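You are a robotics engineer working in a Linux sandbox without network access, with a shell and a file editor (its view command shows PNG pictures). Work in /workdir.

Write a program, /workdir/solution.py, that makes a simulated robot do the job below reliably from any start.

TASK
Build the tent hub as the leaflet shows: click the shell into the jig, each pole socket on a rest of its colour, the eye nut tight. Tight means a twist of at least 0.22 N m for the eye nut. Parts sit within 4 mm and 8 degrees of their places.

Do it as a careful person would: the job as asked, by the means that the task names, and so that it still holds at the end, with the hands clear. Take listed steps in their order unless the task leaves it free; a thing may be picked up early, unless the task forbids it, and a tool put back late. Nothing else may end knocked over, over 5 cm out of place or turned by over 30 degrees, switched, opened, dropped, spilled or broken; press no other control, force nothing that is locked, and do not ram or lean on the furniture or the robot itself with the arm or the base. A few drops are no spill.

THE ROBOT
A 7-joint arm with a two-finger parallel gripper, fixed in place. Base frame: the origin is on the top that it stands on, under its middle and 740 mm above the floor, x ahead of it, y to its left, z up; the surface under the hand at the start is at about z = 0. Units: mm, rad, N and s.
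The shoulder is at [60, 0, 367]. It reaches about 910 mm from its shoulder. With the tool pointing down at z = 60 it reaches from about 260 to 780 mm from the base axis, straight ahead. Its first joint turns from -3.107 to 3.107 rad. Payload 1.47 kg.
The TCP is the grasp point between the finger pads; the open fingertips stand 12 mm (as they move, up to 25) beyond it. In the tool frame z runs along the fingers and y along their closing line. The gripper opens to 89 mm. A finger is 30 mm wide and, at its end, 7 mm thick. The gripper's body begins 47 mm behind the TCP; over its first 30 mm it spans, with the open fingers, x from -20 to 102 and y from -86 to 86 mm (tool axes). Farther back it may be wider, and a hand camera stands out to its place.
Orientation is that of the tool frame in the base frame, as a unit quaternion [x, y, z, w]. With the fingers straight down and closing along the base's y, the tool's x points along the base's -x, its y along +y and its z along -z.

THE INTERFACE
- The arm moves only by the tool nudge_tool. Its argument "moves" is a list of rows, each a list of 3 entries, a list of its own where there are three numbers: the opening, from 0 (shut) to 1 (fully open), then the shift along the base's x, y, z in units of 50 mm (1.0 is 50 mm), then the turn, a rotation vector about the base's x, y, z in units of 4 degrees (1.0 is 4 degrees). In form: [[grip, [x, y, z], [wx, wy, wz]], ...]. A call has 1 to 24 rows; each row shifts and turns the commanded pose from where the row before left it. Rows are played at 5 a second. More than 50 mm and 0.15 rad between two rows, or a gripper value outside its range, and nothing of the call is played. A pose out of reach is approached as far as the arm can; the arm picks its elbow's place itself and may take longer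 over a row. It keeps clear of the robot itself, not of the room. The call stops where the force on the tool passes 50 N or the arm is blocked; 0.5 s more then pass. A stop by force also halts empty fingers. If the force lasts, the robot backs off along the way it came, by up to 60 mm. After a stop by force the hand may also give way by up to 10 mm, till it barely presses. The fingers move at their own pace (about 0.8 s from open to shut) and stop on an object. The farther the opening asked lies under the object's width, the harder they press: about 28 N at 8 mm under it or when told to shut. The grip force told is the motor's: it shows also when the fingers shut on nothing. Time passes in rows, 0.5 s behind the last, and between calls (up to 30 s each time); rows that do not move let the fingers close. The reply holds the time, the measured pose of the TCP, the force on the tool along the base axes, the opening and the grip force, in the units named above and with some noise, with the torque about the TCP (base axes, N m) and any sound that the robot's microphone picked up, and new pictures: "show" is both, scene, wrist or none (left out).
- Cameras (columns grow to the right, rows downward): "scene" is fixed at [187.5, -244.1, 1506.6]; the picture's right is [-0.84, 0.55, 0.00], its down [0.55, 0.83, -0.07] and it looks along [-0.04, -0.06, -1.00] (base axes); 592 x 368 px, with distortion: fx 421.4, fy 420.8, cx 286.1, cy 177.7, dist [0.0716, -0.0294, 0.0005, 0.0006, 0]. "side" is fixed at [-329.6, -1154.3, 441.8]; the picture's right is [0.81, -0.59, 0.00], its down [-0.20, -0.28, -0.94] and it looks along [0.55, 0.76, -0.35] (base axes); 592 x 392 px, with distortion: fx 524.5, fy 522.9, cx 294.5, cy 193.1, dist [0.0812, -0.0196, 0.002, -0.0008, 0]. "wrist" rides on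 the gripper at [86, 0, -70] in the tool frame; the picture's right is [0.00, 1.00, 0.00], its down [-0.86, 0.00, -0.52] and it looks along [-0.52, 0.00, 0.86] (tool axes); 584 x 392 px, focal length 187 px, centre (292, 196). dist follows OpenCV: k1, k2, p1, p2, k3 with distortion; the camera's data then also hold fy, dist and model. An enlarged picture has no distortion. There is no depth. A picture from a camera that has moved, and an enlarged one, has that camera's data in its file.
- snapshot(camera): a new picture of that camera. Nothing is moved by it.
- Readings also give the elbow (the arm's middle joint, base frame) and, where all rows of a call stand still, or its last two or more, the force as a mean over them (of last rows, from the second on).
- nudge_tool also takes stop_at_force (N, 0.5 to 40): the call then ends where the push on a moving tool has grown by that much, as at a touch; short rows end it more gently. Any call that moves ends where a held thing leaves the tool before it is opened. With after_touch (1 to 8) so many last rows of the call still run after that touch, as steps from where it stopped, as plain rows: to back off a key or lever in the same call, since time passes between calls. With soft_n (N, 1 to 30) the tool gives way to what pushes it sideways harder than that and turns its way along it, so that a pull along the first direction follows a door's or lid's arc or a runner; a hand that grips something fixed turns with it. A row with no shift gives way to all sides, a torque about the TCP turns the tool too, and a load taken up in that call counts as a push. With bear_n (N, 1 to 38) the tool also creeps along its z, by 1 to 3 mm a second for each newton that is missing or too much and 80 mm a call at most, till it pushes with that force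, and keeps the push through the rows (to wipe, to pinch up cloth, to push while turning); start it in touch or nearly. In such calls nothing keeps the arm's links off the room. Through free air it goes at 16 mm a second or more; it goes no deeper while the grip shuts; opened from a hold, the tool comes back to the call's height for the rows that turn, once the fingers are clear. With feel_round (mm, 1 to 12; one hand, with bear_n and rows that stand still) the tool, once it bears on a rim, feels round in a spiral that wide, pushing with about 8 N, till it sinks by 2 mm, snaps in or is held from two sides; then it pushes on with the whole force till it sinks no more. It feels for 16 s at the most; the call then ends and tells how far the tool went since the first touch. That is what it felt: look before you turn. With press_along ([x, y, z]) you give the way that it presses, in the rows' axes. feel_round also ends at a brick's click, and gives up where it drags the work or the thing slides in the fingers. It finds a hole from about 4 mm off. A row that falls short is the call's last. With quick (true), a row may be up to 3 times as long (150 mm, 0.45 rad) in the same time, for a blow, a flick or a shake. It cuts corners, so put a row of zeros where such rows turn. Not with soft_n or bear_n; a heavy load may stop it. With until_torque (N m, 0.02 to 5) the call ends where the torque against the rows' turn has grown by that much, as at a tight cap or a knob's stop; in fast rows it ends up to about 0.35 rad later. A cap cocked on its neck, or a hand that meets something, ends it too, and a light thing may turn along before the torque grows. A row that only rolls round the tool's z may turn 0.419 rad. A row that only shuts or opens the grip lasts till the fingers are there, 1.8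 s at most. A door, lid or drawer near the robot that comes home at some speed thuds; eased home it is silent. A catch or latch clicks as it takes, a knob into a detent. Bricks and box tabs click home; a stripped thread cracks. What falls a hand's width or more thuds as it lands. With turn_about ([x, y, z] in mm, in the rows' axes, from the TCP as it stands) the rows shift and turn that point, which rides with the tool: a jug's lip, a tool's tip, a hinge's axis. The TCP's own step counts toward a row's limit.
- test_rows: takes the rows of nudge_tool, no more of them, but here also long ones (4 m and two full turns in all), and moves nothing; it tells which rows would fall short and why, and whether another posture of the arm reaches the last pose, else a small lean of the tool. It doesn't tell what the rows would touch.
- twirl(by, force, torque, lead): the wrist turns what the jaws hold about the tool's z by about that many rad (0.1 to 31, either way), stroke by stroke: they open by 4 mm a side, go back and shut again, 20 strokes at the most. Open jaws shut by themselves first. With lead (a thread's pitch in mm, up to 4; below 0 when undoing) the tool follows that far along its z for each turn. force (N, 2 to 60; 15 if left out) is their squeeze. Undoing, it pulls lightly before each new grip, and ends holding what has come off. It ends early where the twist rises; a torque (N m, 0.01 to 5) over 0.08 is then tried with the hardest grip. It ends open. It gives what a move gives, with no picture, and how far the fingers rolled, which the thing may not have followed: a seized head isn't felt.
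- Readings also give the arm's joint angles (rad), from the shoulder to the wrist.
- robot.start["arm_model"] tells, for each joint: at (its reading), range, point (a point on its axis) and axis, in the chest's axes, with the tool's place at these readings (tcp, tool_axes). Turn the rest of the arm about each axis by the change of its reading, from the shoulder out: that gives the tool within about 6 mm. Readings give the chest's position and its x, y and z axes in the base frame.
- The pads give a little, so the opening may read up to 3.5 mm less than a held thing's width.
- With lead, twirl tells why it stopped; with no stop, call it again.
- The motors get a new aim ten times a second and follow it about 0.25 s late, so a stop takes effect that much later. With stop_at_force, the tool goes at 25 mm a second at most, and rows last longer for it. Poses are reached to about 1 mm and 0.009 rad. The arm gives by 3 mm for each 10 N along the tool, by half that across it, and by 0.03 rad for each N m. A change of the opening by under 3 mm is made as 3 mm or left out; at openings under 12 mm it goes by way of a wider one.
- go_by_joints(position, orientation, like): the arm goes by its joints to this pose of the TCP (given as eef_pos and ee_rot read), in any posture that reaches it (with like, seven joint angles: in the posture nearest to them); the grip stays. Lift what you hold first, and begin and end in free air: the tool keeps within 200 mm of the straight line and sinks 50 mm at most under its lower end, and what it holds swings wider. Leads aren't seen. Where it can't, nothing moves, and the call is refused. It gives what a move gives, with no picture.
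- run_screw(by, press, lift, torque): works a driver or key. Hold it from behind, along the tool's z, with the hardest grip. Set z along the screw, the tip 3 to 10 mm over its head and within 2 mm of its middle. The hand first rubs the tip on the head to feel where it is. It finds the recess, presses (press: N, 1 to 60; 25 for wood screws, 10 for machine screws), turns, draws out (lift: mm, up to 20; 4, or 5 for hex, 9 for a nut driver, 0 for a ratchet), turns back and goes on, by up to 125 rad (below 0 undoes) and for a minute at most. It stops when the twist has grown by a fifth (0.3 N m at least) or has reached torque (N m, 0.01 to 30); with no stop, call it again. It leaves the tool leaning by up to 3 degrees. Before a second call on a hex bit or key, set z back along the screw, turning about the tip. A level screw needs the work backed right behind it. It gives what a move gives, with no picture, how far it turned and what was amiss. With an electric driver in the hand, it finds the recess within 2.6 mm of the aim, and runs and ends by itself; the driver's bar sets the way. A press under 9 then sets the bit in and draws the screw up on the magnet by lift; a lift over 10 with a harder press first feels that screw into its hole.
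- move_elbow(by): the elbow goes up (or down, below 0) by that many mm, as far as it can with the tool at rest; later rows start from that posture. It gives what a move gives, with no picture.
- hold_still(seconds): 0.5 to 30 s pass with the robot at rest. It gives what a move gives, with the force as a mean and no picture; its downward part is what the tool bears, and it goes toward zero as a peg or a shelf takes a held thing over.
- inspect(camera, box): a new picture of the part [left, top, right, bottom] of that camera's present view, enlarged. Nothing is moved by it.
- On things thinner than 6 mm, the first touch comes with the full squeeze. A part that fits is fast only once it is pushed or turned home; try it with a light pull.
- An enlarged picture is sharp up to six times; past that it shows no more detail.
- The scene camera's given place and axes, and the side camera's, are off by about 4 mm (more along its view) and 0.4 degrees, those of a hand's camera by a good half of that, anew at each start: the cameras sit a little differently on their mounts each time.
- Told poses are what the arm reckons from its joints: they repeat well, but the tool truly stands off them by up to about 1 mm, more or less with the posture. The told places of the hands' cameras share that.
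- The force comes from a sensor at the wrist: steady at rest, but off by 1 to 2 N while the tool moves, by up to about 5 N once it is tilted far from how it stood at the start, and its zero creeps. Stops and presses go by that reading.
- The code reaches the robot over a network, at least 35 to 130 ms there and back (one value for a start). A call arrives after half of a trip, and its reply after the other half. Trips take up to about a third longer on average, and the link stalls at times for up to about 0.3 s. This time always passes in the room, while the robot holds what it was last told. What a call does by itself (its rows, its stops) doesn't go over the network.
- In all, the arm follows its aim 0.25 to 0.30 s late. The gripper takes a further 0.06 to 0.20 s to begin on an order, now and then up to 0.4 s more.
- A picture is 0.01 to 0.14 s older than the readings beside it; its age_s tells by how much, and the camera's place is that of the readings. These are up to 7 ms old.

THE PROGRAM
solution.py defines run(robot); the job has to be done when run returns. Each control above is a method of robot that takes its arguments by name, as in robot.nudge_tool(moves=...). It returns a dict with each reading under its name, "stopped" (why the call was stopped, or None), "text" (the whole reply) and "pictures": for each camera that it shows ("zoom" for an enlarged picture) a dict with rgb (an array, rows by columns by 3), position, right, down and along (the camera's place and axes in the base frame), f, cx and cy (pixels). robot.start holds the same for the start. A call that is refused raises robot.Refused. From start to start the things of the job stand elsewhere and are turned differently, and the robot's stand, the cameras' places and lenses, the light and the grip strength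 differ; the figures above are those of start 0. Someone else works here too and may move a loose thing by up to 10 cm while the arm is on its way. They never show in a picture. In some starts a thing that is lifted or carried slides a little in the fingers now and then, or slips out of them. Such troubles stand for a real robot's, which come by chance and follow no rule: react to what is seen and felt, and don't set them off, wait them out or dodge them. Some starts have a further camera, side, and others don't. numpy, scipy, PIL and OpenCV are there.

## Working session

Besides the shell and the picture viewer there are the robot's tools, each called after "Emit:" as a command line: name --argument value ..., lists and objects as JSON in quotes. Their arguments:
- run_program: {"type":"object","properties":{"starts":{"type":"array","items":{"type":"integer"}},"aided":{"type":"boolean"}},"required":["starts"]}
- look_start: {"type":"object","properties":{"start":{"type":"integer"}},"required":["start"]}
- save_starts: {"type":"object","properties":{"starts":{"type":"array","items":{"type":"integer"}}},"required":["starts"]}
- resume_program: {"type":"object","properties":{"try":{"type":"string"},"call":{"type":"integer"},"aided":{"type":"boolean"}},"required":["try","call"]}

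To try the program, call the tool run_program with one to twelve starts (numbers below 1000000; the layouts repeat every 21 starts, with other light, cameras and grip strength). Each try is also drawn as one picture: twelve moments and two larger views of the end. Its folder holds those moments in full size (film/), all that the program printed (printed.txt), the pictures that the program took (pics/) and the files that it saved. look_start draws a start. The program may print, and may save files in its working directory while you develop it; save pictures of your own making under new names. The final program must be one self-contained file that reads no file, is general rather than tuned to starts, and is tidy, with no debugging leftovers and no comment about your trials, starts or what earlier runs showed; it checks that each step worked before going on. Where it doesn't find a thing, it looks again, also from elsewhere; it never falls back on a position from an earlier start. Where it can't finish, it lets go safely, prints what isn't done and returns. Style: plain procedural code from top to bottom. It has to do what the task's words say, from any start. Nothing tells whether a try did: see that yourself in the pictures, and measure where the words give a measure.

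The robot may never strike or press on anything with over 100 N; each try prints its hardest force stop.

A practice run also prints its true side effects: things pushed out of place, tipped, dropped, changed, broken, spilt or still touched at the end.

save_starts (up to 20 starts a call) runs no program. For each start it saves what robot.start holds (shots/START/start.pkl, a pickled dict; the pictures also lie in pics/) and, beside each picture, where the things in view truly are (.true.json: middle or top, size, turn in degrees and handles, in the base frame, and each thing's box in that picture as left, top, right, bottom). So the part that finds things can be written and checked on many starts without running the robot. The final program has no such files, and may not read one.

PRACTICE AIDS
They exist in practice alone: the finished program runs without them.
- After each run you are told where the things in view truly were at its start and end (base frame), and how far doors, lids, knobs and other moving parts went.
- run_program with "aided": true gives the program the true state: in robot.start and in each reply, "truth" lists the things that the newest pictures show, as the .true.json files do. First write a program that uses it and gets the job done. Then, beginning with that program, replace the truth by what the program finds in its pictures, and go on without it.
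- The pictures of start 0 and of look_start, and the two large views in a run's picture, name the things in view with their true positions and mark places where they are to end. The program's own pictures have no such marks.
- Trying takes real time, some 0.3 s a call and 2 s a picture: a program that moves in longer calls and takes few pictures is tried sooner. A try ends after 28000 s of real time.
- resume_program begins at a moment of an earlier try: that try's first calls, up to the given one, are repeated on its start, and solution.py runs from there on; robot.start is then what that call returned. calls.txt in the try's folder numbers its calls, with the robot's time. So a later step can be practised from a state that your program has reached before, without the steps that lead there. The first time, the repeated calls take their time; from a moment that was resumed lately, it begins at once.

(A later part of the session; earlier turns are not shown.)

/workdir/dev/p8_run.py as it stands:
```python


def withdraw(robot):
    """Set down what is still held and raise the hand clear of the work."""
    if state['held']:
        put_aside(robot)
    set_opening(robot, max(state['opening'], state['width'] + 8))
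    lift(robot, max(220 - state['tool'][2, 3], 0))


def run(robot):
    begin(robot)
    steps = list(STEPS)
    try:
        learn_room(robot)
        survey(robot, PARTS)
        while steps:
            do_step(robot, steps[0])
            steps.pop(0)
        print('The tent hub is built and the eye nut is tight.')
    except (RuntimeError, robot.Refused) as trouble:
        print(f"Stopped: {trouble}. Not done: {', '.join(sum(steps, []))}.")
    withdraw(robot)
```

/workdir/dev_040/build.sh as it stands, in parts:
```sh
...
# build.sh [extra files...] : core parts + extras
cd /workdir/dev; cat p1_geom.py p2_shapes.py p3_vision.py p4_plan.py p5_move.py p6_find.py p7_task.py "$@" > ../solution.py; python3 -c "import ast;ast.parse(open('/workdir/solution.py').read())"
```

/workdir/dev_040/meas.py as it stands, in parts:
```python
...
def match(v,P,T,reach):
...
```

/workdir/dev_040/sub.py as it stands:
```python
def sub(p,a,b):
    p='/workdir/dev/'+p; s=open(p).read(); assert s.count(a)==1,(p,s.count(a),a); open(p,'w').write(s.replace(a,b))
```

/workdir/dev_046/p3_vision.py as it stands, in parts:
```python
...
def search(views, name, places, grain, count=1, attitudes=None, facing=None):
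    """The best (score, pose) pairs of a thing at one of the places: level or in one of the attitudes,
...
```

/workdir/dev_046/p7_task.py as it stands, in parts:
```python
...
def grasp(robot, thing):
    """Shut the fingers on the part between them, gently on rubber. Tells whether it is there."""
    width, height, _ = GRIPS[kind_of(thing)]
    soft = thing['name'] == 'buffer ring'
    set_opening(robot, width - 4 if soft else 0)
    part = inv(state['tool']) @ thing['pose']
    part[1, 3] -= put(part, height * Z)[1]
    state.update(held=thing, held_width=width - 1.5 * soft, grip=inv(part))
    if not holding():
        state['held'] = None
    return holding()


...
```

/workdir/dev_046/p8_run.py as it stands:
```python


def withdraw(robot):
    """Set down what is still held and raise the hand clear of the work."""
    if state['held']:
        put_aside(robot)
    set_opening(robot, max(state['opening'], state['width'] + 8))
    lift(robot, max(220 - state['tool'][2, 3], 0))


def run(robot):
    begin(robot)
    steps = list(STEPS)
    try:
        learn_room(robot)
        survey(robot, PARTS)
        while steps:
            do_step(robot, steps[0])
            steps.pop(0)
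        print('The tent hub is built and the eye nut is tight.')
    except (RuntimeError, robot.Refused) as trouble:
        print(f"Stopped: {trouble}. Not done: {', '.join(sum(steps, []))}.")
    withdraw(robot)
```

Emit:
resume_program --try "047_start77" --call 114

```text
start 77: the program ran to its end; ended at 219 s after 4 calls; force stops 0; side effects: hub pole4 is still touched; picture: runs/049_start77/film.png
truly, at the start (base frame, mm): buffer ring middle [724.0, -282.0, 9.0], turned -167.0 degrees; blue pole socket middle [103.0, 261.0, 13.0], turned -56.0 degrees; blue pole socket middle [367.0, 130.0, 9.0], turned 60.0 degrees; blue pole socket middle [325.0, 231.0, 9.0], turned 106.0 degrees; blue pole socket middle [289.0, 357.0, 9.0], turned 118.0 degrees; red pole socket middle [246.0, -51.0, 9.0], turned 55.0 degrees; red pole socket middle [213.0, 72.0, 17.0], turned 40.0 degrees; hub cover middle [565.0, -374.0, 9.0], turned -142.0 degrees; thick washer middle [630.0, -234.0, 4.0], turned -97.0 degrees; hub shell middle [366.0, -267.0, 33.0], turned -106.0 degrees; eye nut middle [853.0, -186.0, 9.0], turned -155.0 degrees; leaflet middle [681.0, 60.0, 133.0], turned -38.0 degrees; socket rest middle [178.0, 121.0, 9.0], turned -50.0 degrees
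truly, at the end (base frame, mm): buffer ring middle [452.0, -42.0, 26.0], turned -147.0 degrees; blue pole socket middle [103.0, 261.0, 13.0], turned -56.0 degrees; blue pole socket middle [367.0, 130.0, 9.0], turned 60.0 degrees; blue pole socket middle [325.0, 231.0, 9.0], turned 106.0 degrees; blue pole socket middle [289.0, 357.0, 9.0], turned 118.0 degrees; red pole socket middle [386.0, -60.0, 84.0], turned -165.0 degrees; red pole socket middle [435.0, -108.0, 26.0], turned -105.0 degrees; hub cover middle [565.0, -374.0, 9.0], turned -142.0 degrees; thick washer middle [630.0, -234.0, 4.0], turned -97.0 degrees; hub shell middle [453.0, -42.0, 38.0], turned -45.0 degrees; eye nut middle [853.0, -186.0, 9.0], turned -155.0 degrees; socket rest middle [178.0, 121.0, 9.0], turned -50.0 degrees; leaflet middle [681.0, 60.0, 133.0], turned -38.0 degrees
18.5 18.3
18.5 18.6 None
[380.6, -61.6, 105.9] 18.5 18.0 None 
chest position: [-0.1, -0.0, 366.8]
chest axes: [[1.0, 0.0, 0.0], [0.0, 1.0, 0.0], [0.0, 0.0, 1.0]]
st axes: [[1.0, 0.0, 0.0], [0.0, 1.0, 0.0], [0.0, 0.0, 1.0]]
```

```bash
cd /workdir; python3 - <<'E'
import re,glob,numpy as np,os
for f in sorted(glob.glob('runs/03[1-9]*/trace.txt')+glob.glob('runs/04[07]*/trace.txt')):
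    L=open(f).read().split('\n'); held=None; w0=None
    for i,l in enumerate(L):
        m=re.match(r'  > pick (.*) (seat|shift|stand) True',l)
        if m: held=m[1]; w0=re.search(r' w ([\d.]+)',L[i-1])[1]
        if 'left the tool' in l and not re.match(r'\d+ nudge 2  t.*row 2',l):
            p=np.array(re.search(r't\d+ \[(.*?)\]',l)[1].split(),float); w=re.search(r' w ([\d.]+)',l)[1]
            nxt=next((x for x in L[i:i+25] if '> locate' in x),None)
            mm=nxt and re.search(r'locate (.*) mark (\S+) \[(.*?)\]',nxt)
            d=mm and np.linalg.norm(np.array(mm[3].split(),float)[:2]-p[:2])
            print(f[5:16],l.split()[1],mm[1] if mm else held,'w',w0,'->',w,'z',p[2],'mark',mm and mm[2],'dist',d and round(d))
E
```

```text
031_start23 nudge buffer ring w 14.1 -> 31.5 z 67.8 mark 0.04 dist 2
031_start28 go_by buffer ring w 34.3 -> 31.7 z 104.1 mark -0.02 dist 29
031_start28 nudge red socket w 13.5 -> 0.0 z 65.0 mark 0.05 dist 6
031_start28 nudge red socket w 0.0 -> 0.0 z 64.9 mark 0.04 dist 5
031_start34 go_by eye nut w 38.9 -> 0.9 z 70.5 mark 0.03 dist 71
035_start25 nudge eye nut w 8.2 -> 13.3 z 108.1 mark None dist None
037_start26 nudge blue socket w 18.0 -> 0.0 z 76.6 mark 0.03 dist 4
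037_start32 go_by shell w 14.0 -> 0.0 z 123.9 mark 0.19 dist 98
037_start32 go_by eye nut w 38.6 -> 0.0 z 91.5 mark 0.00 dist 28
037_start38 nudge eye nut w 38.4 -> 8.3 z 50.1 mark -0.29 dist 121
038_start42 go_by red socket w 17.9 -> 0.0 z 66.6 mark 0.13 dist 31
038_start56 nudge washer w 27.9 -> 0.0 z 61.8 mark 0.08 dist 1
038_start59 nudge eye nut w 38.8 -> 0.0 z 80.8 mark 0.03 dist 4
039_start43 nudge cover w 17.9 -> 0.0 z 65.6 mark 0.06 dist 1
039_start45 nudge red socket w 18.0 -> 0.0 z 63.4 mark 0.11 dist 7
039_start45 go_by red socket w 18.0 -> 0.0 z 82.1 mark 0.05 dist 110
039_start50 go_by red socket w 18.0 -> 0.0 z 80.7 mark 0.07 dist 20
039_start53 go_by blue socket w 18.1 -> 0.0 z 84.6 mark 0.05 dist 56
040_start66 go_by blue socket w 18.4 -> 0.0 z 112.2 mark 0.13 dist 52
040_start66 nudge cover w 18.4 -> 19.6 z 66.7 mark 0.10 dist 5
040_start66 nudge eye nut w 29.5 -> 0.0 z 58.8 mark 0.00 dist 5
040_start72 go_by red socket w 17.9 -> 0.0 z 107.1 mark 0.11 dist 71
047_start73 go_by red socket w 18.1 -> 0.0 z 98.1 mark 0.09 dist 57
047_start77 go_by red socket w 18.5 -> 0.0 z 91.2 mark -0.33 dist 39
047_start78 go_by eye nut w 8.0 -> 0.0 z 138.1 mark -0.07 dist 19
047_start80 go_by eye nut w 38.6 -> 0.0 z 75.3 mark -0.03 dist 29
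047_start80 nudge eye nut w 4.3 -> 0.0 z 81.1 mark -0.03 dist 13
047_start81 nudge washer w 37.6 -> 0.0 z 61.8 mark 0.12 dist 2
```

```bash
cd /workdir/dev; python3 - <<'E'
from sub import sub
sub('p7_task.py','''    """Shut the fingers on the part between them, gently on rubber. Tells whether it is there."""''','''    """Shut the fingers on the part between them: gently on rubber, and on a round socket, which jaws that snap shut
    can shoot out. Tells whether the part is there."""''')
sub('p7_task.py','width - 4 if soft else 0',"width - 4 if soft or 'socket' in thing['name'] else 0")
E
./build.sh p8_run.py hooks.py; cp p*.py ../dev_046/
```

```text
(no output)
```

Emit:
run_program --starts '[84,85,86,87,88,89,90,91,92,93,94,95]'

```text
start 84: the program ran to its end; ended at 792 s after 443 calls; force stops 0; side effects: none; picture: runs/050_start84/film.png
truly, at the start (base frame, mm): buffer ring middle [105.0, -546.0, 9.0], turned 166.0 degrees; blue pole socket middle [350.0, -100.0, 9.0], turned -135.0 degrees; blue pole socket middle [231.0, -165.0, 17.0], turned 0.0 degrees; blue pole socket middle [386.0, 33.0, 9.0], turned -139.0 degrees; blue pole socket middle [259.0, 32.0, 17.0], turned 87.0 degrees; red pole socket middle [28.0, -227.0, 9.0], turned -94.0 degrees; red pole socket middle [221.0, -213.0, 9.0], turned -176.0 degrees; hub cover middle [-9.0, -582.0, 9.0], turned 92.0 degrees; thick washer middle [221.0, -549.0, 4.0], turned 94.0 degrees; hub shell middle [342.0, -694.0, 33.0], turned 28.0 degrees; eye nut middle [375.0, -520.0, 9.0], turned 168.0 degrees; socket rest middle [235.0, -65.0, 9.0], turned -90.0 degrees; leaflet middle [522.0, -396.0, 133.0], turned -90.0 degrees
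truly, at the end (base frame, mm): buffer ring middle [240.0, -350.0, 26.0], turned -179.0 degrees; blue pole socket middle [300.0, -316.0, 26.0], turned 30.0 degrees; blue pole socket middle [300.0, -385.0, 26.0], turned -30.0 degrees; blue pole socket middle [240.0, -281.0, 26.0], turned 90.0 degrees; blue pole socket middle [240.0, -420.0, 26.0], turned -90.0 degrees; red pole socket middle [181.0, -385.0, 26.0], turned -150.0 degrees; red pole socket middle [180.0, -316.0, 26.0], turned 150.0 degrees; hub cover middle [240.0, -350.0, 45.0], turned 122.0 degrees; thick washer middle [240.0, -350.0, 58.0], turned 109.0 degrees; hub shell middle [240.0, -350.0, 38.0], turned 30.0 degrees; eye nut middle [240.0, -350.0, 88.0], turned -107.0 degrees; leaflet middle [522.0, -396.0, 133.0], turned -90.0 degrees; socket rest middle [235.0, -65.0, 9.0], turned -90.0 degrees
The tent hub is built and the eye nut is tight.

start 85: the program ran to its end; ended at 846 s after 437 calls; force stops 0; side effects: none; picture: runs/050_start85/film.png
truly, at the start (base frame, mm): buffer ring middle [621.0, -496.0, 9.0], turned -28.0 degrees; blue pole socket middle [130.0, 288.0, 9.0], turned 5.0 degrees; blue pole socket middle [316.0, -130.0, 9.0], turned 90.0 degrees; blue pole socket middle [288.0, 155.0, 17.0], turned -135.0 degrees; blue pole socket middle [267.0, -65.0, 9.0], turned 170.0 degrees; red pole socket middle [238.0, 160.0, 17.0], turned 45.0 degrees; red pole socket middle [468.0, 85.0, 9.0], turned 23.0 degrees; hub cover middle [697.0, -178.0, 9.0], turned -77.0 degrees; thick washer middle [836.0, -228.0, 4.0], turned -169.0 degrees; hub shell middle [376.0, -263.0, 33.0], turned -16.0 degrees; eye nut middle [673.0, -342.0, 9.0], turned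 -102.0 degrees; socket rest middle [283.0, 120.0, 9.0], turned -45.0 degrees; leaflet middle [699.0, 105.0, 133.0], turned -44.0 degrees
truly, at the end (base frame, mm): buffer ring middle [488.0, -78.0, 26.0], turned -2.0 degrees; blue pole socket middle [538.0, -126.0, 26.0], turned -45.0 degrees; blue pole socket middle [439.0, -29.0, 26.0], turned 135.0 degrees; blue pole socket middle [556.0, -59.0, 26.0], turned 15.0 degrees; blue pole socket middle [506.0, -11.0, 26.0], turned 75.0 degrees; red pole socket middle [421.0, -95.0, 26.0], turned -164.0 degrees; red pole socket middle [471.0, -144.0, 26.0], turned -105.0 degrees; hub cover middle [489.0, -78.0, 45.0], turned -77.0 degrees; thick washer middle [488.0, -78.0, 58.0], turned -170.0 degrees; hub shell middle [488.0, -78.0, 38.0], turned 15.0 degrees; eye nut middle [488.0, -78.0, 88.0], turned 118.0 degrees; leaflet middle [699.0, 105.0, 133.0], turned -44.0 degrees; socket rest middle [283.0, 120.0, 9.0], turned -45.0 degrees
The tent hub is built and the eye nut is tight.

start 86: the program ran to its end; ended at 774 s after 410 calls; force stops 0; side effects: none; picture: runs/050_start86/film.png
truly, at the start (base frame, mm): buffer ring middle [603.0, -438.0, 9.0], turned 49.0 degrees; blue pole socket middle [302.0, 289.0, 9.0], turned -5.0 degrees; blue pole socket middle [410.0, 120.0, 9.0], turned -23.0 degrees; blue pole socket middle [198.0, -21.0, 9.0], turned -20.0 degrees; blue pole socket middle [363.0, 212.0, 9.0], turned -109.0 degrees; red pole socket middle [294.0, -196.0, 9.0], turned -57.0 degrees; red pole socket middle [64.0, 253.0, 9.0], turned -108.0 degrees; hub cover middle [798.0, -301.0, 9.0], turned 48.0 degrees; thick washer middle [449.0, -253.0, 4.0],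 turned -180.0 degrees; hub shell middle [638.0, -182.0, 33.0], turned -37.0 degrees; eye nut middle [544.0, -310.0, 9.0], turned -150.0 degrees; socket rest middle [247.0, 156.0, 9.0], turned -45.0 degrees; leaflet middle [680.0, 135.0, 133.0], turned -53.0 degrees
truly, at the end (base frame, mm): buffer ring middle [453.0, -43.0, 26.0], turned 79.0 degrees; blue pole socket middle [502.0, -91.0, 26.0], turned -45.0 degrees; blue pole socket middle [519.0, -24.0, 26.0], turned 15.0 degrees; blue pole socket middle [471.0, 24.0, 26.0], turned 75.0 degrees; blue pole socket middle [403.0, 6.0, 26.0], turned 135.0 degrees; red pole socket middle [435.0, -109.0, 26.0], turned -105.0 degrees; red pole socket middle [386.0, -61.0, 26.0], turned -165.0 degrees; hub cover middle [453.0, -43.0, 45.0], turned 62.0 degrees; thick washer middle [453.0, -43.0, 58.0], turned -149.0 degrees; hub shell middle [453.0, -42.0, 38.0], turned -45.0 degrees; eye nut middle [453.0, -42.0, 88.0], turned -61.0 degrees; leaflet middle [680.0, 135.0, 133.0], turned -53.0 degrees; socket rest middle [247.0, 156.0, 9.0], turned -45.0 degrees
The tent hub is built and the eye nut is tight.

start 87: the program ran to its end; ended at 948 s after 485 calls; force stops 0; side effects: none; picture: runs/050_start87/film.png
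truly, at the start (base frame, mm): buffer ring middle [685.0, -381.0, 9.0], turned -70.0 degrees; blue pole socket middle [74.0, 308.0, 9.0], turned -132.0 degrees; blue pole socket middle [248.0, 159.0, 17.0], turned -35.0 degrees; blue pole socket middle [276.0, 274.0, 9.0], turned 149.0 degrees; blue pole socket middle [412.0, 200.0, 9.0], turned -98.0 degrees; red pole socket middle [385.0, 341.0, 9.0], turned -112.0 degrees; red pole socket middle [242.0, -132.0, 9.0], turned 97.0 degrees; hub cover middle [739.0, -268.0, 9.0], turned 34.0 degrees; thick washer middle [489.0, -279.0, 4.0], turned 26.0 degrees; hub shell middle [558.0, -148.0, 33.0], turned 108.0 degrees; eye nut middle [344.0, -224.0, 9.0], turned 154.0 degrees; leaflet middle [656.0, 199.0, 133.0], turned -49.0 degrees; socket rest middle [212.0, 191.0, 9.0], turned -45.0 degrees
truly, at the end (base frame, mm): buffer ring middle [417.0, -7.0, 26.0], turned -37.0 degrees; blue pole socket middle [436.0, 60.0, 26.0], turned 75.0 degrees; blue pole socket middle [467.0, -55.0, 26.0], turned -45.0 degrees; blue pole socket middle [369.0, 42.0, 26.0], turned 135.0 degrees; blue pole socket middle [484.0, 11.0, 26.0], turned 15.0 degrees; red pole socket middle [352.0, -25.0, 26.0], turned -165.0 degrees; red pole socket middle [399.0, -74.0, 26.0], turned -105.0 degrees; hub cover middle [418.0, -7.0, 45.0], turned 49.0 degrees; thick washer middle [418.0, -7.0, 58.0], turned 55.0 degrees; hub shell middle [417.0, -7.0, 38.0], turned 135.0 degrees; eye nut middle [417.0, -7.0, 88.0], turned -48.0 degrees; leaflet middle [656.0, 199.0, 133.0], turned -49.0 degrees; socket rest middle [212.0, 191.0, 9.0], turned -45.0 degrees
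The tent hub is built and the eye nut is tight.

start 88: the program ran to its end; ended at 906 s after 478 calls; force stops 0; side effects: none; picture: runs/050_start88/film.png
truly, at the start (base frame, mm): buffer ring middle [456.0, 136.0, 9.0], turned 1.0 degrees; blue pole socket middle [572.0, -583.0, 9.0], turned 152.0 degrees; blue pole socket middle [484.0, -422.0, 9.0], turned -111.0 degrees; blue pole socket middle [666.0, -199.0, 9.0], turned 70.0 degrees; blue pole socket middle [733.0, -250.0, 9.0], turned -130.0 degrees; red pole socket middle [580.0, -491.0, 9.0], turned -23.0 degrees; red pole socket middle [571.0, -327.0, 9.0], turned -117.0 degrees; hub cover middle [225.0, -102.0, 9.0], turned 21.0 degrees; thick washer middle [557.0, -59.0, 4.0], turned -97.0 degrees; hub shell middle [397.0, 24.0, 33.0], turned -128.0 degrees; eye nut middle [351.0, -154.0, 9.0], turned 122.0 degrees; leaflet middle [204.0, -413.0, 133.0], turned 133.0 degrees
truly, at the end (base frame, mm): buffer ring middle [467.0, -241.0, 26.0], turned -58.0 degrees; blue pole socket middle [418.0, -192.0, 26.0], turned 135.0 degrees; blue pole socket middle [449.0, -307.0, 26.0], turned -105.0 degrees; blue pole socket middle [516.0, -290.0, 26.0], turned -45.0 degrees; blue pole socket middle [400.0, -258.0, 26.0], turned -165.0 degrees; red pole socket middle [534.0, -223.0, 26.0], turned 15.0 degrees; red pole socket middle [485.0, -175.0, 26.0], turned 75.0 degrees; hub cover middle [467.0, -240.0, 45.0], turned 21.0 degrees; thick washer middle [467.0, -240.0, 58.0], turned -129.0 degrees; hub shell middle [467.0, -241.0, 38.0], turned -165.0 degrees; eye nut middle [467.0, -241.0, 88.0], turned -76.0 degrees; leaflet middle [204.0, -413.0, 133.0], turned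 133.0 degrees; socket rest middle [672.0, -439.0, 9.0], turned 135.0 degrees
The tent hub is built and the eye nut is tight.

start 89: the program ran to its end; ended at 958 s after 491 calls; force stops 0; side effects: none; picture: runs/050_start89/film.png
truly, at the start (base frame, mm): buffer ring middle [11.0, -530.0, 9.0], turned -178.0 degrees; blue pole socket middle [395.0, 121.0, 17.0], turned -128.0 degrees; blue pole socket middle [644.0, 53.0, 9.0], turned -23.0 degrees; blue pole socket middle [417.0, -162.0, 9.0], turned 81.0 degrees; blue pole socket middle [532.0, 73.0, 9.0], turned -126.0 degrees; red pole socket middle [173.0, -4.0, 9.0], turned 21.0 degrees; red pole socket middle [338.0, 71.0, 17.0], turned -34.0 degrees; hub cover middle [-142.0, -423.0, 9.0], turned -13.0 degrees; thick washer middle [290.0, -330.0, 4.0], turned 69.0 degrees; hub shell middle [10.0, -252.0, 33.0], turned -83.0 degrees; eye nut middle [180.0, -438.0, 9.0], turned -74.0 degrees; socket rest middle [375.0, 118.0, 9.0], turned -124.0 degrees
truly, at the end (base frame, mm): buffer ring middle [241.0, -170.0, 26.0], turned -133.0 degrees; blue pole socket middle [289.0, -121.0, 26.0], turned 45.0 degrees; blue pole socket middle [258.0, -237.0, 26.0], turned -75.0 degrees; blue pole socket middle [307.0, -188.0, 26.0], turned -15.0 degrees; blue pole socket middle [192.0, -218.0, 26.0], turned -135.0 degrees; red pole socket middle [223.0, -103.0, 26.0], turned 105.0 degrees; red pole socket middle [173.0, -151.0, 26.0], turned 165.0 degrees; hub cover middle [240.0, -170.0, 45.0], turned 61.0 degrees; thick washer middle [240.0, -170.0, 58.0], turned 89.0 degrees; hub shell middle [240.0, -170.0, 38.0], turned -15.0 degrees; eye nut middle [240.0, -170.0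, 88.0], turned 88.0 degrees; leaflet middle [490.0, -354.0, 133.0], turned -131.0 degrees; socket rest middle [375.0, 118.0, 9.0], turned -124.0 degrees
The tent hub is built and the eye nut is tight.

start 90: the program ran to its end; ended at 842 s after 450 calls; force stops 0; side effects: none; picture: runs/050_start90/film.png
truly, at the start (base frame, mm): buffer ring middle [340.0, -245.0, 9.0], turned 107.0 degrees; blue pole socket middle [167.0, 258.0, 9.0], turned 18.0 degrees; blue pole socket middle [246.0, -198.0, 9.0], turned -160.0 degrees; blue pole socket middle [482.0, 48.0, 9.0], turned -46.0 degrees; blue pole socket middle [359.0, 173.0, 9.0], turned 145.0 degrees; red pole socket middle [238.0, 89.0, 17.0], turned 45.0 degrees; red pole socket middle [322.0, 4.0, 17.0], turned 45.0 degrees; hub cover middle [741.0, -476.0, 9.0], turned -134.0 degrees; thick washer middle [667.0, -414.0, 4.0], turned 58.0 degrees; hub shell middle [683.0, -229.0, 33.0], turned -106.0 degrees; eye nut middle [439.0, -356.0, 9.0], turned 11.0 degrees; socket rest middle [283.0, 50.0, 9.0], turned -45.0 degrees; leaflet middle [780.0, -3.0, 133.0], turned -46.0 degrees
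truly, at the end (base frame, mm): buffer ring middle [487.0, -148.0, 26.0], turned 136.0 degrees; blue pole socket middle [555.0, -131.0, 26.0], turned 15.0 degrees; blue pole socket middle [438.0, -99.0, 26.0], turned 135.0 degrees; blue pole socket middle [536.0, -198.0, 26.0], turned -45.0 degrees; blue pole socket middle [506.0, -82.0, 26.0], turned 75.0 degrees; red pole socket middle [422.0, -167.0, 26.0], turned -165.0 degrees; red pole socket middle [471.0, -216.0, 26.0], turned -105.0 degrees; hub cover middle [488.0, -149.0, 45.0], turned -120.0 degrees; thick washer middle [488.0, -149.0, 58.0], turned 74.0 degrees; hub shell middle [488.0, -148.0, 38.0], turned -105.0 degrees; eye nut middle [488.0, -148.0, 88.0], turned 103.0 degrees; leaflet middle [780.0, -3.0, 133.0], turned -46.0 degrees; socket rest middle [283.0, 49.0, 9.0], turned -45.0 degrees
The tent hub is built and the eye nut is tight.

start 91: the program ran to its end; ended at 840 s after 456 calls; force stops 0; side effects: none; picture: runs/050_start91/film.png
truly, at the start (base frame, mm): buffer ring middle [231.0, -599.0, 9.0], turned -99.0 degrees; blue pole socket middle [199.0, 229.0, 9.0], turned 37.0 degrees; blue pole socket middle [357.0, 1.0, 9.0], turned -118.0 degrees; blue pole socket middle [373.0, -113.0, 9.0], turned 136.0 degrees; blue pole socket middle [45.0, -228.0, 9.0], turned -68.0 degrees; red pole socket middle [231.0, 95.0, 17.0], turned 0.0 degrees; red pole socket middle [256.0, 17.0, 17.0], turned 86.0 degrees; hub cover middle [168.0, -731.0, 9.0], turned 117.0 degrees; thick washer middle [371.0, -571.0, 4.0], turned -5.0 degrees; hub shell middle [288.0, -439.0, 33.0], turned -176.0 degrees; eye nut middle [106.0, -577.0, 9.0], turned -72.0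 degrees; leaflet middle [538.0, -201.0, 133.0], turned -91.0 degrees
truly, at the end (base frame, mm): buffer ring middle [240.0, -250.0, 26.0], turned -106.0 degrees; blue pole socket middle [300.0, -285.0, 26.0], turned -30.0 degrees; blue pole socket middle [240.0, -319.0, 26.0], turned -90.0 degrees; blue pole socket middle [300.0, -215.0, 26.0], turned 30.0 degrees; blue pole socket middle [239.0, -181.0, 26.0], turned 90.0 degrees; red pole socket middle [182.0, -284.0, 26.0], turned -150.0 degrees; red pole socket middle [180.0, -216.0, 26.0], turned 150.0 degrees; hub cover middle [240.0, -250.0, 45.0], turned -154.0 degrees; thick washer middle [240.0, -251.0, 58.0], turned 10.0 degrees; hub shell middle [240.0, -250.0, 38.0], turned -150.0 degrees; eye nut middle [240.0, -250.0, 88.0], turned 74.0 degrees; leaflet middle [538.0, -201.0, 133.0], turned -91.0 degrees; socket rest middle [235.0, 36.0, 9.0], turned -90.0 degrees
The tent hub is built and the eye nut is tight.

start 92: the program ran to its end; ended at 806 s after 411 calls; force stops 0; side effects: none; picture: runs/050_start92/film.png
truly, at the start (base frame, mm): buffer ring middle [688.0, -466.0, 9.0], turned -32.0 degrees; blue pole socket middle [418.0, 137.0, 9.0], turned -90.0 degrees; blue pole socket middle [346.0, -169.0, 9.0], turned 160.0 degrees; blue pole socket middle [301.0, 96.0, 17.0], turned 45.0 degrees; blue pole socket middle [525.0, 71.0, 9.0], turned -22.0 degrees; red pole socket middle [273.0, 125.0, 17.0], turned 45.0 degrees; red pole socket middle [360.0, 236.0, 9.0], turned -3.0 degrees; hub cover middle [849.0, -247.0, 9.0], turned -80.0 degrees; thick washer middle [453.0, -424.0, 4.0], turned 56.0 degrees; hub shell middle [691.0, -197.0, 33.0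], turned 58.0 degrees; eye nut middle [668.0, -338.0, 9.0], turned -116.0 degrees; leaflet middle [706.0, 121.0, 133.0], turned -40.0 degrees; socket rest middle [318.0, 85.0, 9.0], turned -45.0 degrees
truly, at the end (base frame, mm): buffer ring middle [524.0, -113.0, 26.0], turned 1.0 degrees; blue pole socket middle [542.0, -45.0, 26.0], turned 75.0 degrees; blue pole socket middle [475.0, -64.0, 26.0], turned 135.0 degrees; blue pole socket middle [590.0, -95.0, 26.0], turned 15.0 degrees; blue pole socket middle [573.0, -162.0, 26.0], turned -45.0 degrees; red pole socket middle [457.0, -131.0, 26.0], turned -165.0 degrees; red pole socket middle [506.0, -179.0, 26.0], turned -105.0 degrees; hub cover middle [523.0, -113.0, 45.0], turned -82.0 degrees; thick washer middle [524.0, -113.0, 58.0], turned 86.0 degrees; hub shell middle [523.0, -113.0, 38.0], turned 75.0 degrees; eye nut middle [523.0, -113.0, 88.0], turned 119.0 degrees; leaflet middle [706.0, 121.0, 133.0], turned -40.0 degrees; socket rest middle [318.0, 85.0, 9.0], turned -45.0 degrees
The tent hub is built and the eye nut is tight.

start 93: the program ran to its end; ended at 874 s after 480 calls; force stops 0; side effects: none; picture: runs/050_start93/film.png
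truly, at the start (base frame, mm): buffer ring middle [804.0, -174.0, 9.0], turned 3.0 degrees; blue pole socket middle [314.0, -102.0, 9.0], turned 178.0 degrees; blue pole socket middle [423.0, -23.0, 9.0], turned -123.0 degrees; blue pole socket middle [301.0, 96.0, 17.0], turned 45.0 degrees; blue pole socket middle [502.0, 105.0, 9.0], turned 38.0 degrees; red pole socket middle [403.0, 272.0, 9.0], turned -134.0 degrees; red pole socket middle [402.0, 140.0, 9.0], turned -15.0 degrees; hub cover middle [724.0, -312.0, 9.0], turned 144.0 degrees; thick washer middle [456.0, -280.0, 4.0], turned 48.0 degrees; hub shell middle [559.0, -441.0, 33.0], turned 85.0 degrees; eye nut middle [726.0, -86.0, 9.0], turned 26.0 degrees; socket rest middle [318.0, 85.0, 9.0], turned -45.0 degrees; leaflet middle [762.0, 101.0, 133.0], turned -44.0 degrees
truly, at the end (base frame, mm): buffer ring middle [524.0, -113.0, 26.0], turned -14.0 degrees; blue pole socket middle [476.0, -65.0, 26.0], turned 135.0 degrees; blue pole socket middle [541.0, -45.0, 26.0], turned 75.0 degrees; blue pole socket middle [572.0, -162.0, 26.0], turned -45.0 degrees; blue pole socket middle [590.0, -95.0, 26.0], turned 15.0 degrees; red pole socket middle [458.0, -130.0, 26.0], turned -165.0 degrees; red pole socket middle [506.0, -179.0, 26.0], turned -105.0 degrees; hub cover middle [524.0, -113.0, 45.0], turned 158.0 degrees; thick washer middle [524.0, -113.0, 58.0], turned 77.0 degrees; hub shell middle [523.0, -113.0, 38.0], turned 135.0 degrees; eye nut middle [523.0, -113.0, 88.0], turned 117.0 degrees; leaflet middle [762.0, 101.0, 133.0], turned -44.0 degrees; socket rest middle [318.0, 85.0, 9.0], turned -45.0 degrees
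The tent hub is built and the eye nut is tight.

start 94: the program ran to its end; ended at 1796 s after 1093 calls; force stops 0; side effects: none; picture: runs/050_start94/film.png
truly, at the start (base frame, mm): buffer ring middle [558.0, -279.0, 9.0], turned -129.0 degrees; blue pole socket middle [166.0, 114.0, 17.0], turned 60.0 degrees; blue pole socket middle [484.0, 82.0, 9.0], turned -102.0 degrees; blue pole socket middle [235.0, 73.0, 17.0], turned 60.0 degrees; blue pole socket middle [395.0, 170.0, 9.0], turned 121.0 degrees; red pole socket middle [200.0, 94.0, 17.0], turned 60.0 degrees; red pole socket middle [348.0, -228.0, 9.0], turned 27.0 degrees; hub cover middle [708.0, -389.0, 9.0], turned 164.0 degrees; thick washer middle [424.0, -291.0, 4.0], turned 148.0 degrees; hub shell middle [730.0, -162.0, 33.0], turned -50.0 degrees; eye nut middle [840.0, -194.0, 9.0], turned -129.0 degrees
truly, at the end (base frame, mm): buffer ring middle [524.0, -113.0, 26.0], turned -104.0 degrees; blue pole socket middle [473.0, -64.0, 26.0], turned 135.0 degrees; blue pole socket middle [573.0, -162.0, 26.0], turned -46.0 degrees; blue pole socket middle [590.0, -95.0, 26.0], turned 14.0 degrees; blue pole socket middle [347.0, -229.0, 9.0], turned 60.0 degrees; red pole socket middle [458.0, -132.0, 26.0], turned -165.0 degrees; red pole socket middle [506.0, -180.0, 26.0], turned -105.0 degrees; hub cover middle [708.0, -389.0, 9.0], turned 164.0 degrees; thick washer middle [424.0, -291.0, 4.0], turned 148.0 degrees; hub shell middle [523.0, -113.0, 38.0], turned -104.0 degrees; eye nut middle [840.0, -194.0, 9.0], turned -129.0 degrees; leaflet middle [689.0, 132.0, 133.0], turned -42.0 degrees; socket rest middle [254.0, 67.0, 9.0], turned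 -30.0 degrees
Stopped: the blue socket could not be fitted. Not done: red socket, blue socket, cover, washer, eye nut.

start 95: the program ran to its end; ended at 1196 s after 637 calls; force stops 0; side effects: none; picture: runs/050_start95/film.png
truly, at the start (base frame, mm): buffer ring middle [766.0, -94.0, 9.0], turned -110.0 degrees; blue pole socket middle [314.0, 301.0, 9.0], turned -60.0 degrees; blue pole socket middle [279.0, -161.0, 9.0], turned -127.0 degrees; blue pole socket middle [283.0, -18.0, 9.0], turned -111.0 degrees; blue pole socket middle [259.0, 139.0, 17.0], turned 45.0 degrees; red pole socket middle [108.0, 318.0, 9.0], turned -159.0 degrees; red pole socket middle [524.0, 131.0, 9.0], turned -22.0 degrees; hub cover middle [432.0, -377.0, 9.0], turned 47.0 degrees; thick washer middle [539.0, -280.0, 4.0], turned 170.0 degrees; hub shell middle [662.0, -216.0, 33.0], turned -76.0 degrees; eye nut middle [373.0, -230.0, 9.0], turned 64.0 degrees; leaflet middle [684.0, 186.0, 133.0], turned -46.0 degrees; socket rest middle [247.0, 156.0, 9.0], turned -45.0 degrees
truly, at the end (base frame, mm): buffer ring middle [452.0, -42.0, 26.0], turned -70.0 degrees; blue pole socket middle [470.0, 26.0, 26.0], turned 75.0 degrees; blue pole socket middle [519.0, -24.0, 26.0], turned 15.0 degrees; blue pole socket middle [403.0, 6.0, 26.0], turned 134.0 degrees; blue pole socket middle [501.0, -90.0, 26.0], turned -45.0 degrees; red pole socket middle [387.0, -61.0, 26.0], turned -166.0 degrees; red pole socket middle [435.0, -108.0, 26.0], turned -105.0 degrees; hub cover middle [453.0, -42.0, 45.0], turned 92.0 degrees; thick washer middle [452.0, -42.0, 58.0], turned -162.0 degrees; hub shell middle [453.0, -42.0, 38.0], turned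 -44.0 degrees; eye nut middle [453.0, -42.0, 88.0], turned -62.0 degrees; leaflet middle [684.0, 186.0, 133.0], turned -46.0 degrees; socket rest middle [247.0, 156.0, 9.0], turned -45.0 degrees
The tent hub is built and the eye nut is tight.
```

```bash
cd /workdir; ls dev; wc -l dev/p*.py
```

```text
base0.py
build.sh
e1.py
e2.py
e3.py
e4.py
fix_start0.npy
hooks.py
meas.py
mont.py
off.py
p1_geom.py
p2_shapes.py
p3_vision.py
p4_plan.py
p5_move.py
p6_find.py
p7_task.py
p8_run.py
resume.txt
sub.py
sum.sh
t_board.py
t_bug.py
t_cp.py
t_ends.py
t_ends2.py
t_ends3.py
t_ends4.py
t_h3.py
t_held.py
t_held2.py
t_inplace.py
t_inplace2.py
t_loc.py
t_plan.py
t_rad.py
t_route.py
t_w68.py
t_wash.py
t_wash2.py
tr.py
tr.sh
truth.py
util.py
views.py
x1.py
x10.py
x11.py
x12.py
x2.py
x20.py
x21.py
x22.py
x23.py
x24.py
x25.json
x25.py
x3.py
x4.py
x5.py
x6.py
x7.py
x8.py
x9.py
  157 dev/p1_geom.py
   97 dev/p2_shapes.py
  221 dev/p3_vision.py
  366 dev/p4_plan.py
   99 dev/p5_move.py
  328 dev/p6_find.py
  393 dev/p7_task.py
   23 dev/p8_run.py
 1684 total
```

```bash
cd /workdir; for d in runs/050*; do echo $d $(grep -oE "heard: [a-z ,]+" $d/trace.txt | cut -c8- | tr '\n' '|'); done; cat dev/sum.sh; cat dev/tr.sh
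```

```text
runs/050_start84 snap|
runs/050_start85 snap|
runs/050_start86 snap|
runs/050_start87 snap|
runs/050_start88 snap|
runs/050_start89 snap|
runs/050_start90 snap|
runs/050_start91 snap|
runs/050_start92 snap|
runs/050_start93 snap|
runs/050_start94 snap|
runs/050_start95 snap|
#!/bin/bash
# sum.sh RUNPREFIX : only the unusual lines of each trace
for d in /workdir/runs/$1*; do echo "== $(basename $d) pictures $(grep -c ' picture ' $d/trace.txt)"
grep -E 'missing|locate|pick .* False|route NONE|REFUSED|left the|pop|crack|thud|plan_push|in_place .* False|examine_held .* False|pick .* shift|feel_round|blocked|short' $d/trace.txt | sed -E "s/\{'bear_n.*\)\}/FEEL/; s/the held thing left the tool.*/DROP/; s/ \([0-9]\.[0-9]s\)//" | uniq | cut -c1-${W:-150} | head -${N:-25}; done
#!/bin/bash
# tr.sh RUN [from-pattern] : short trace (no plain moves)
f=$(ls -d /workdir/runs/$1*/trace.txt | head -1)
awk -v p="$2" 'p=="" || $0 ~ p {on=1} on' $f | grep -E '^  >|^CHECK|picture|stopped|heard|REFUSED|left the|^[A-Z]' | sed -E 's/ stopped in row ([0-9]+): the force on the tool changed by as much a/ TOUCH/; s/ \([0-9]\.[0-9]s\)//' | awk '/picture/ {printf "[p%s] ", $3; next} {print}' | cut -c1-${W:-200}
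```

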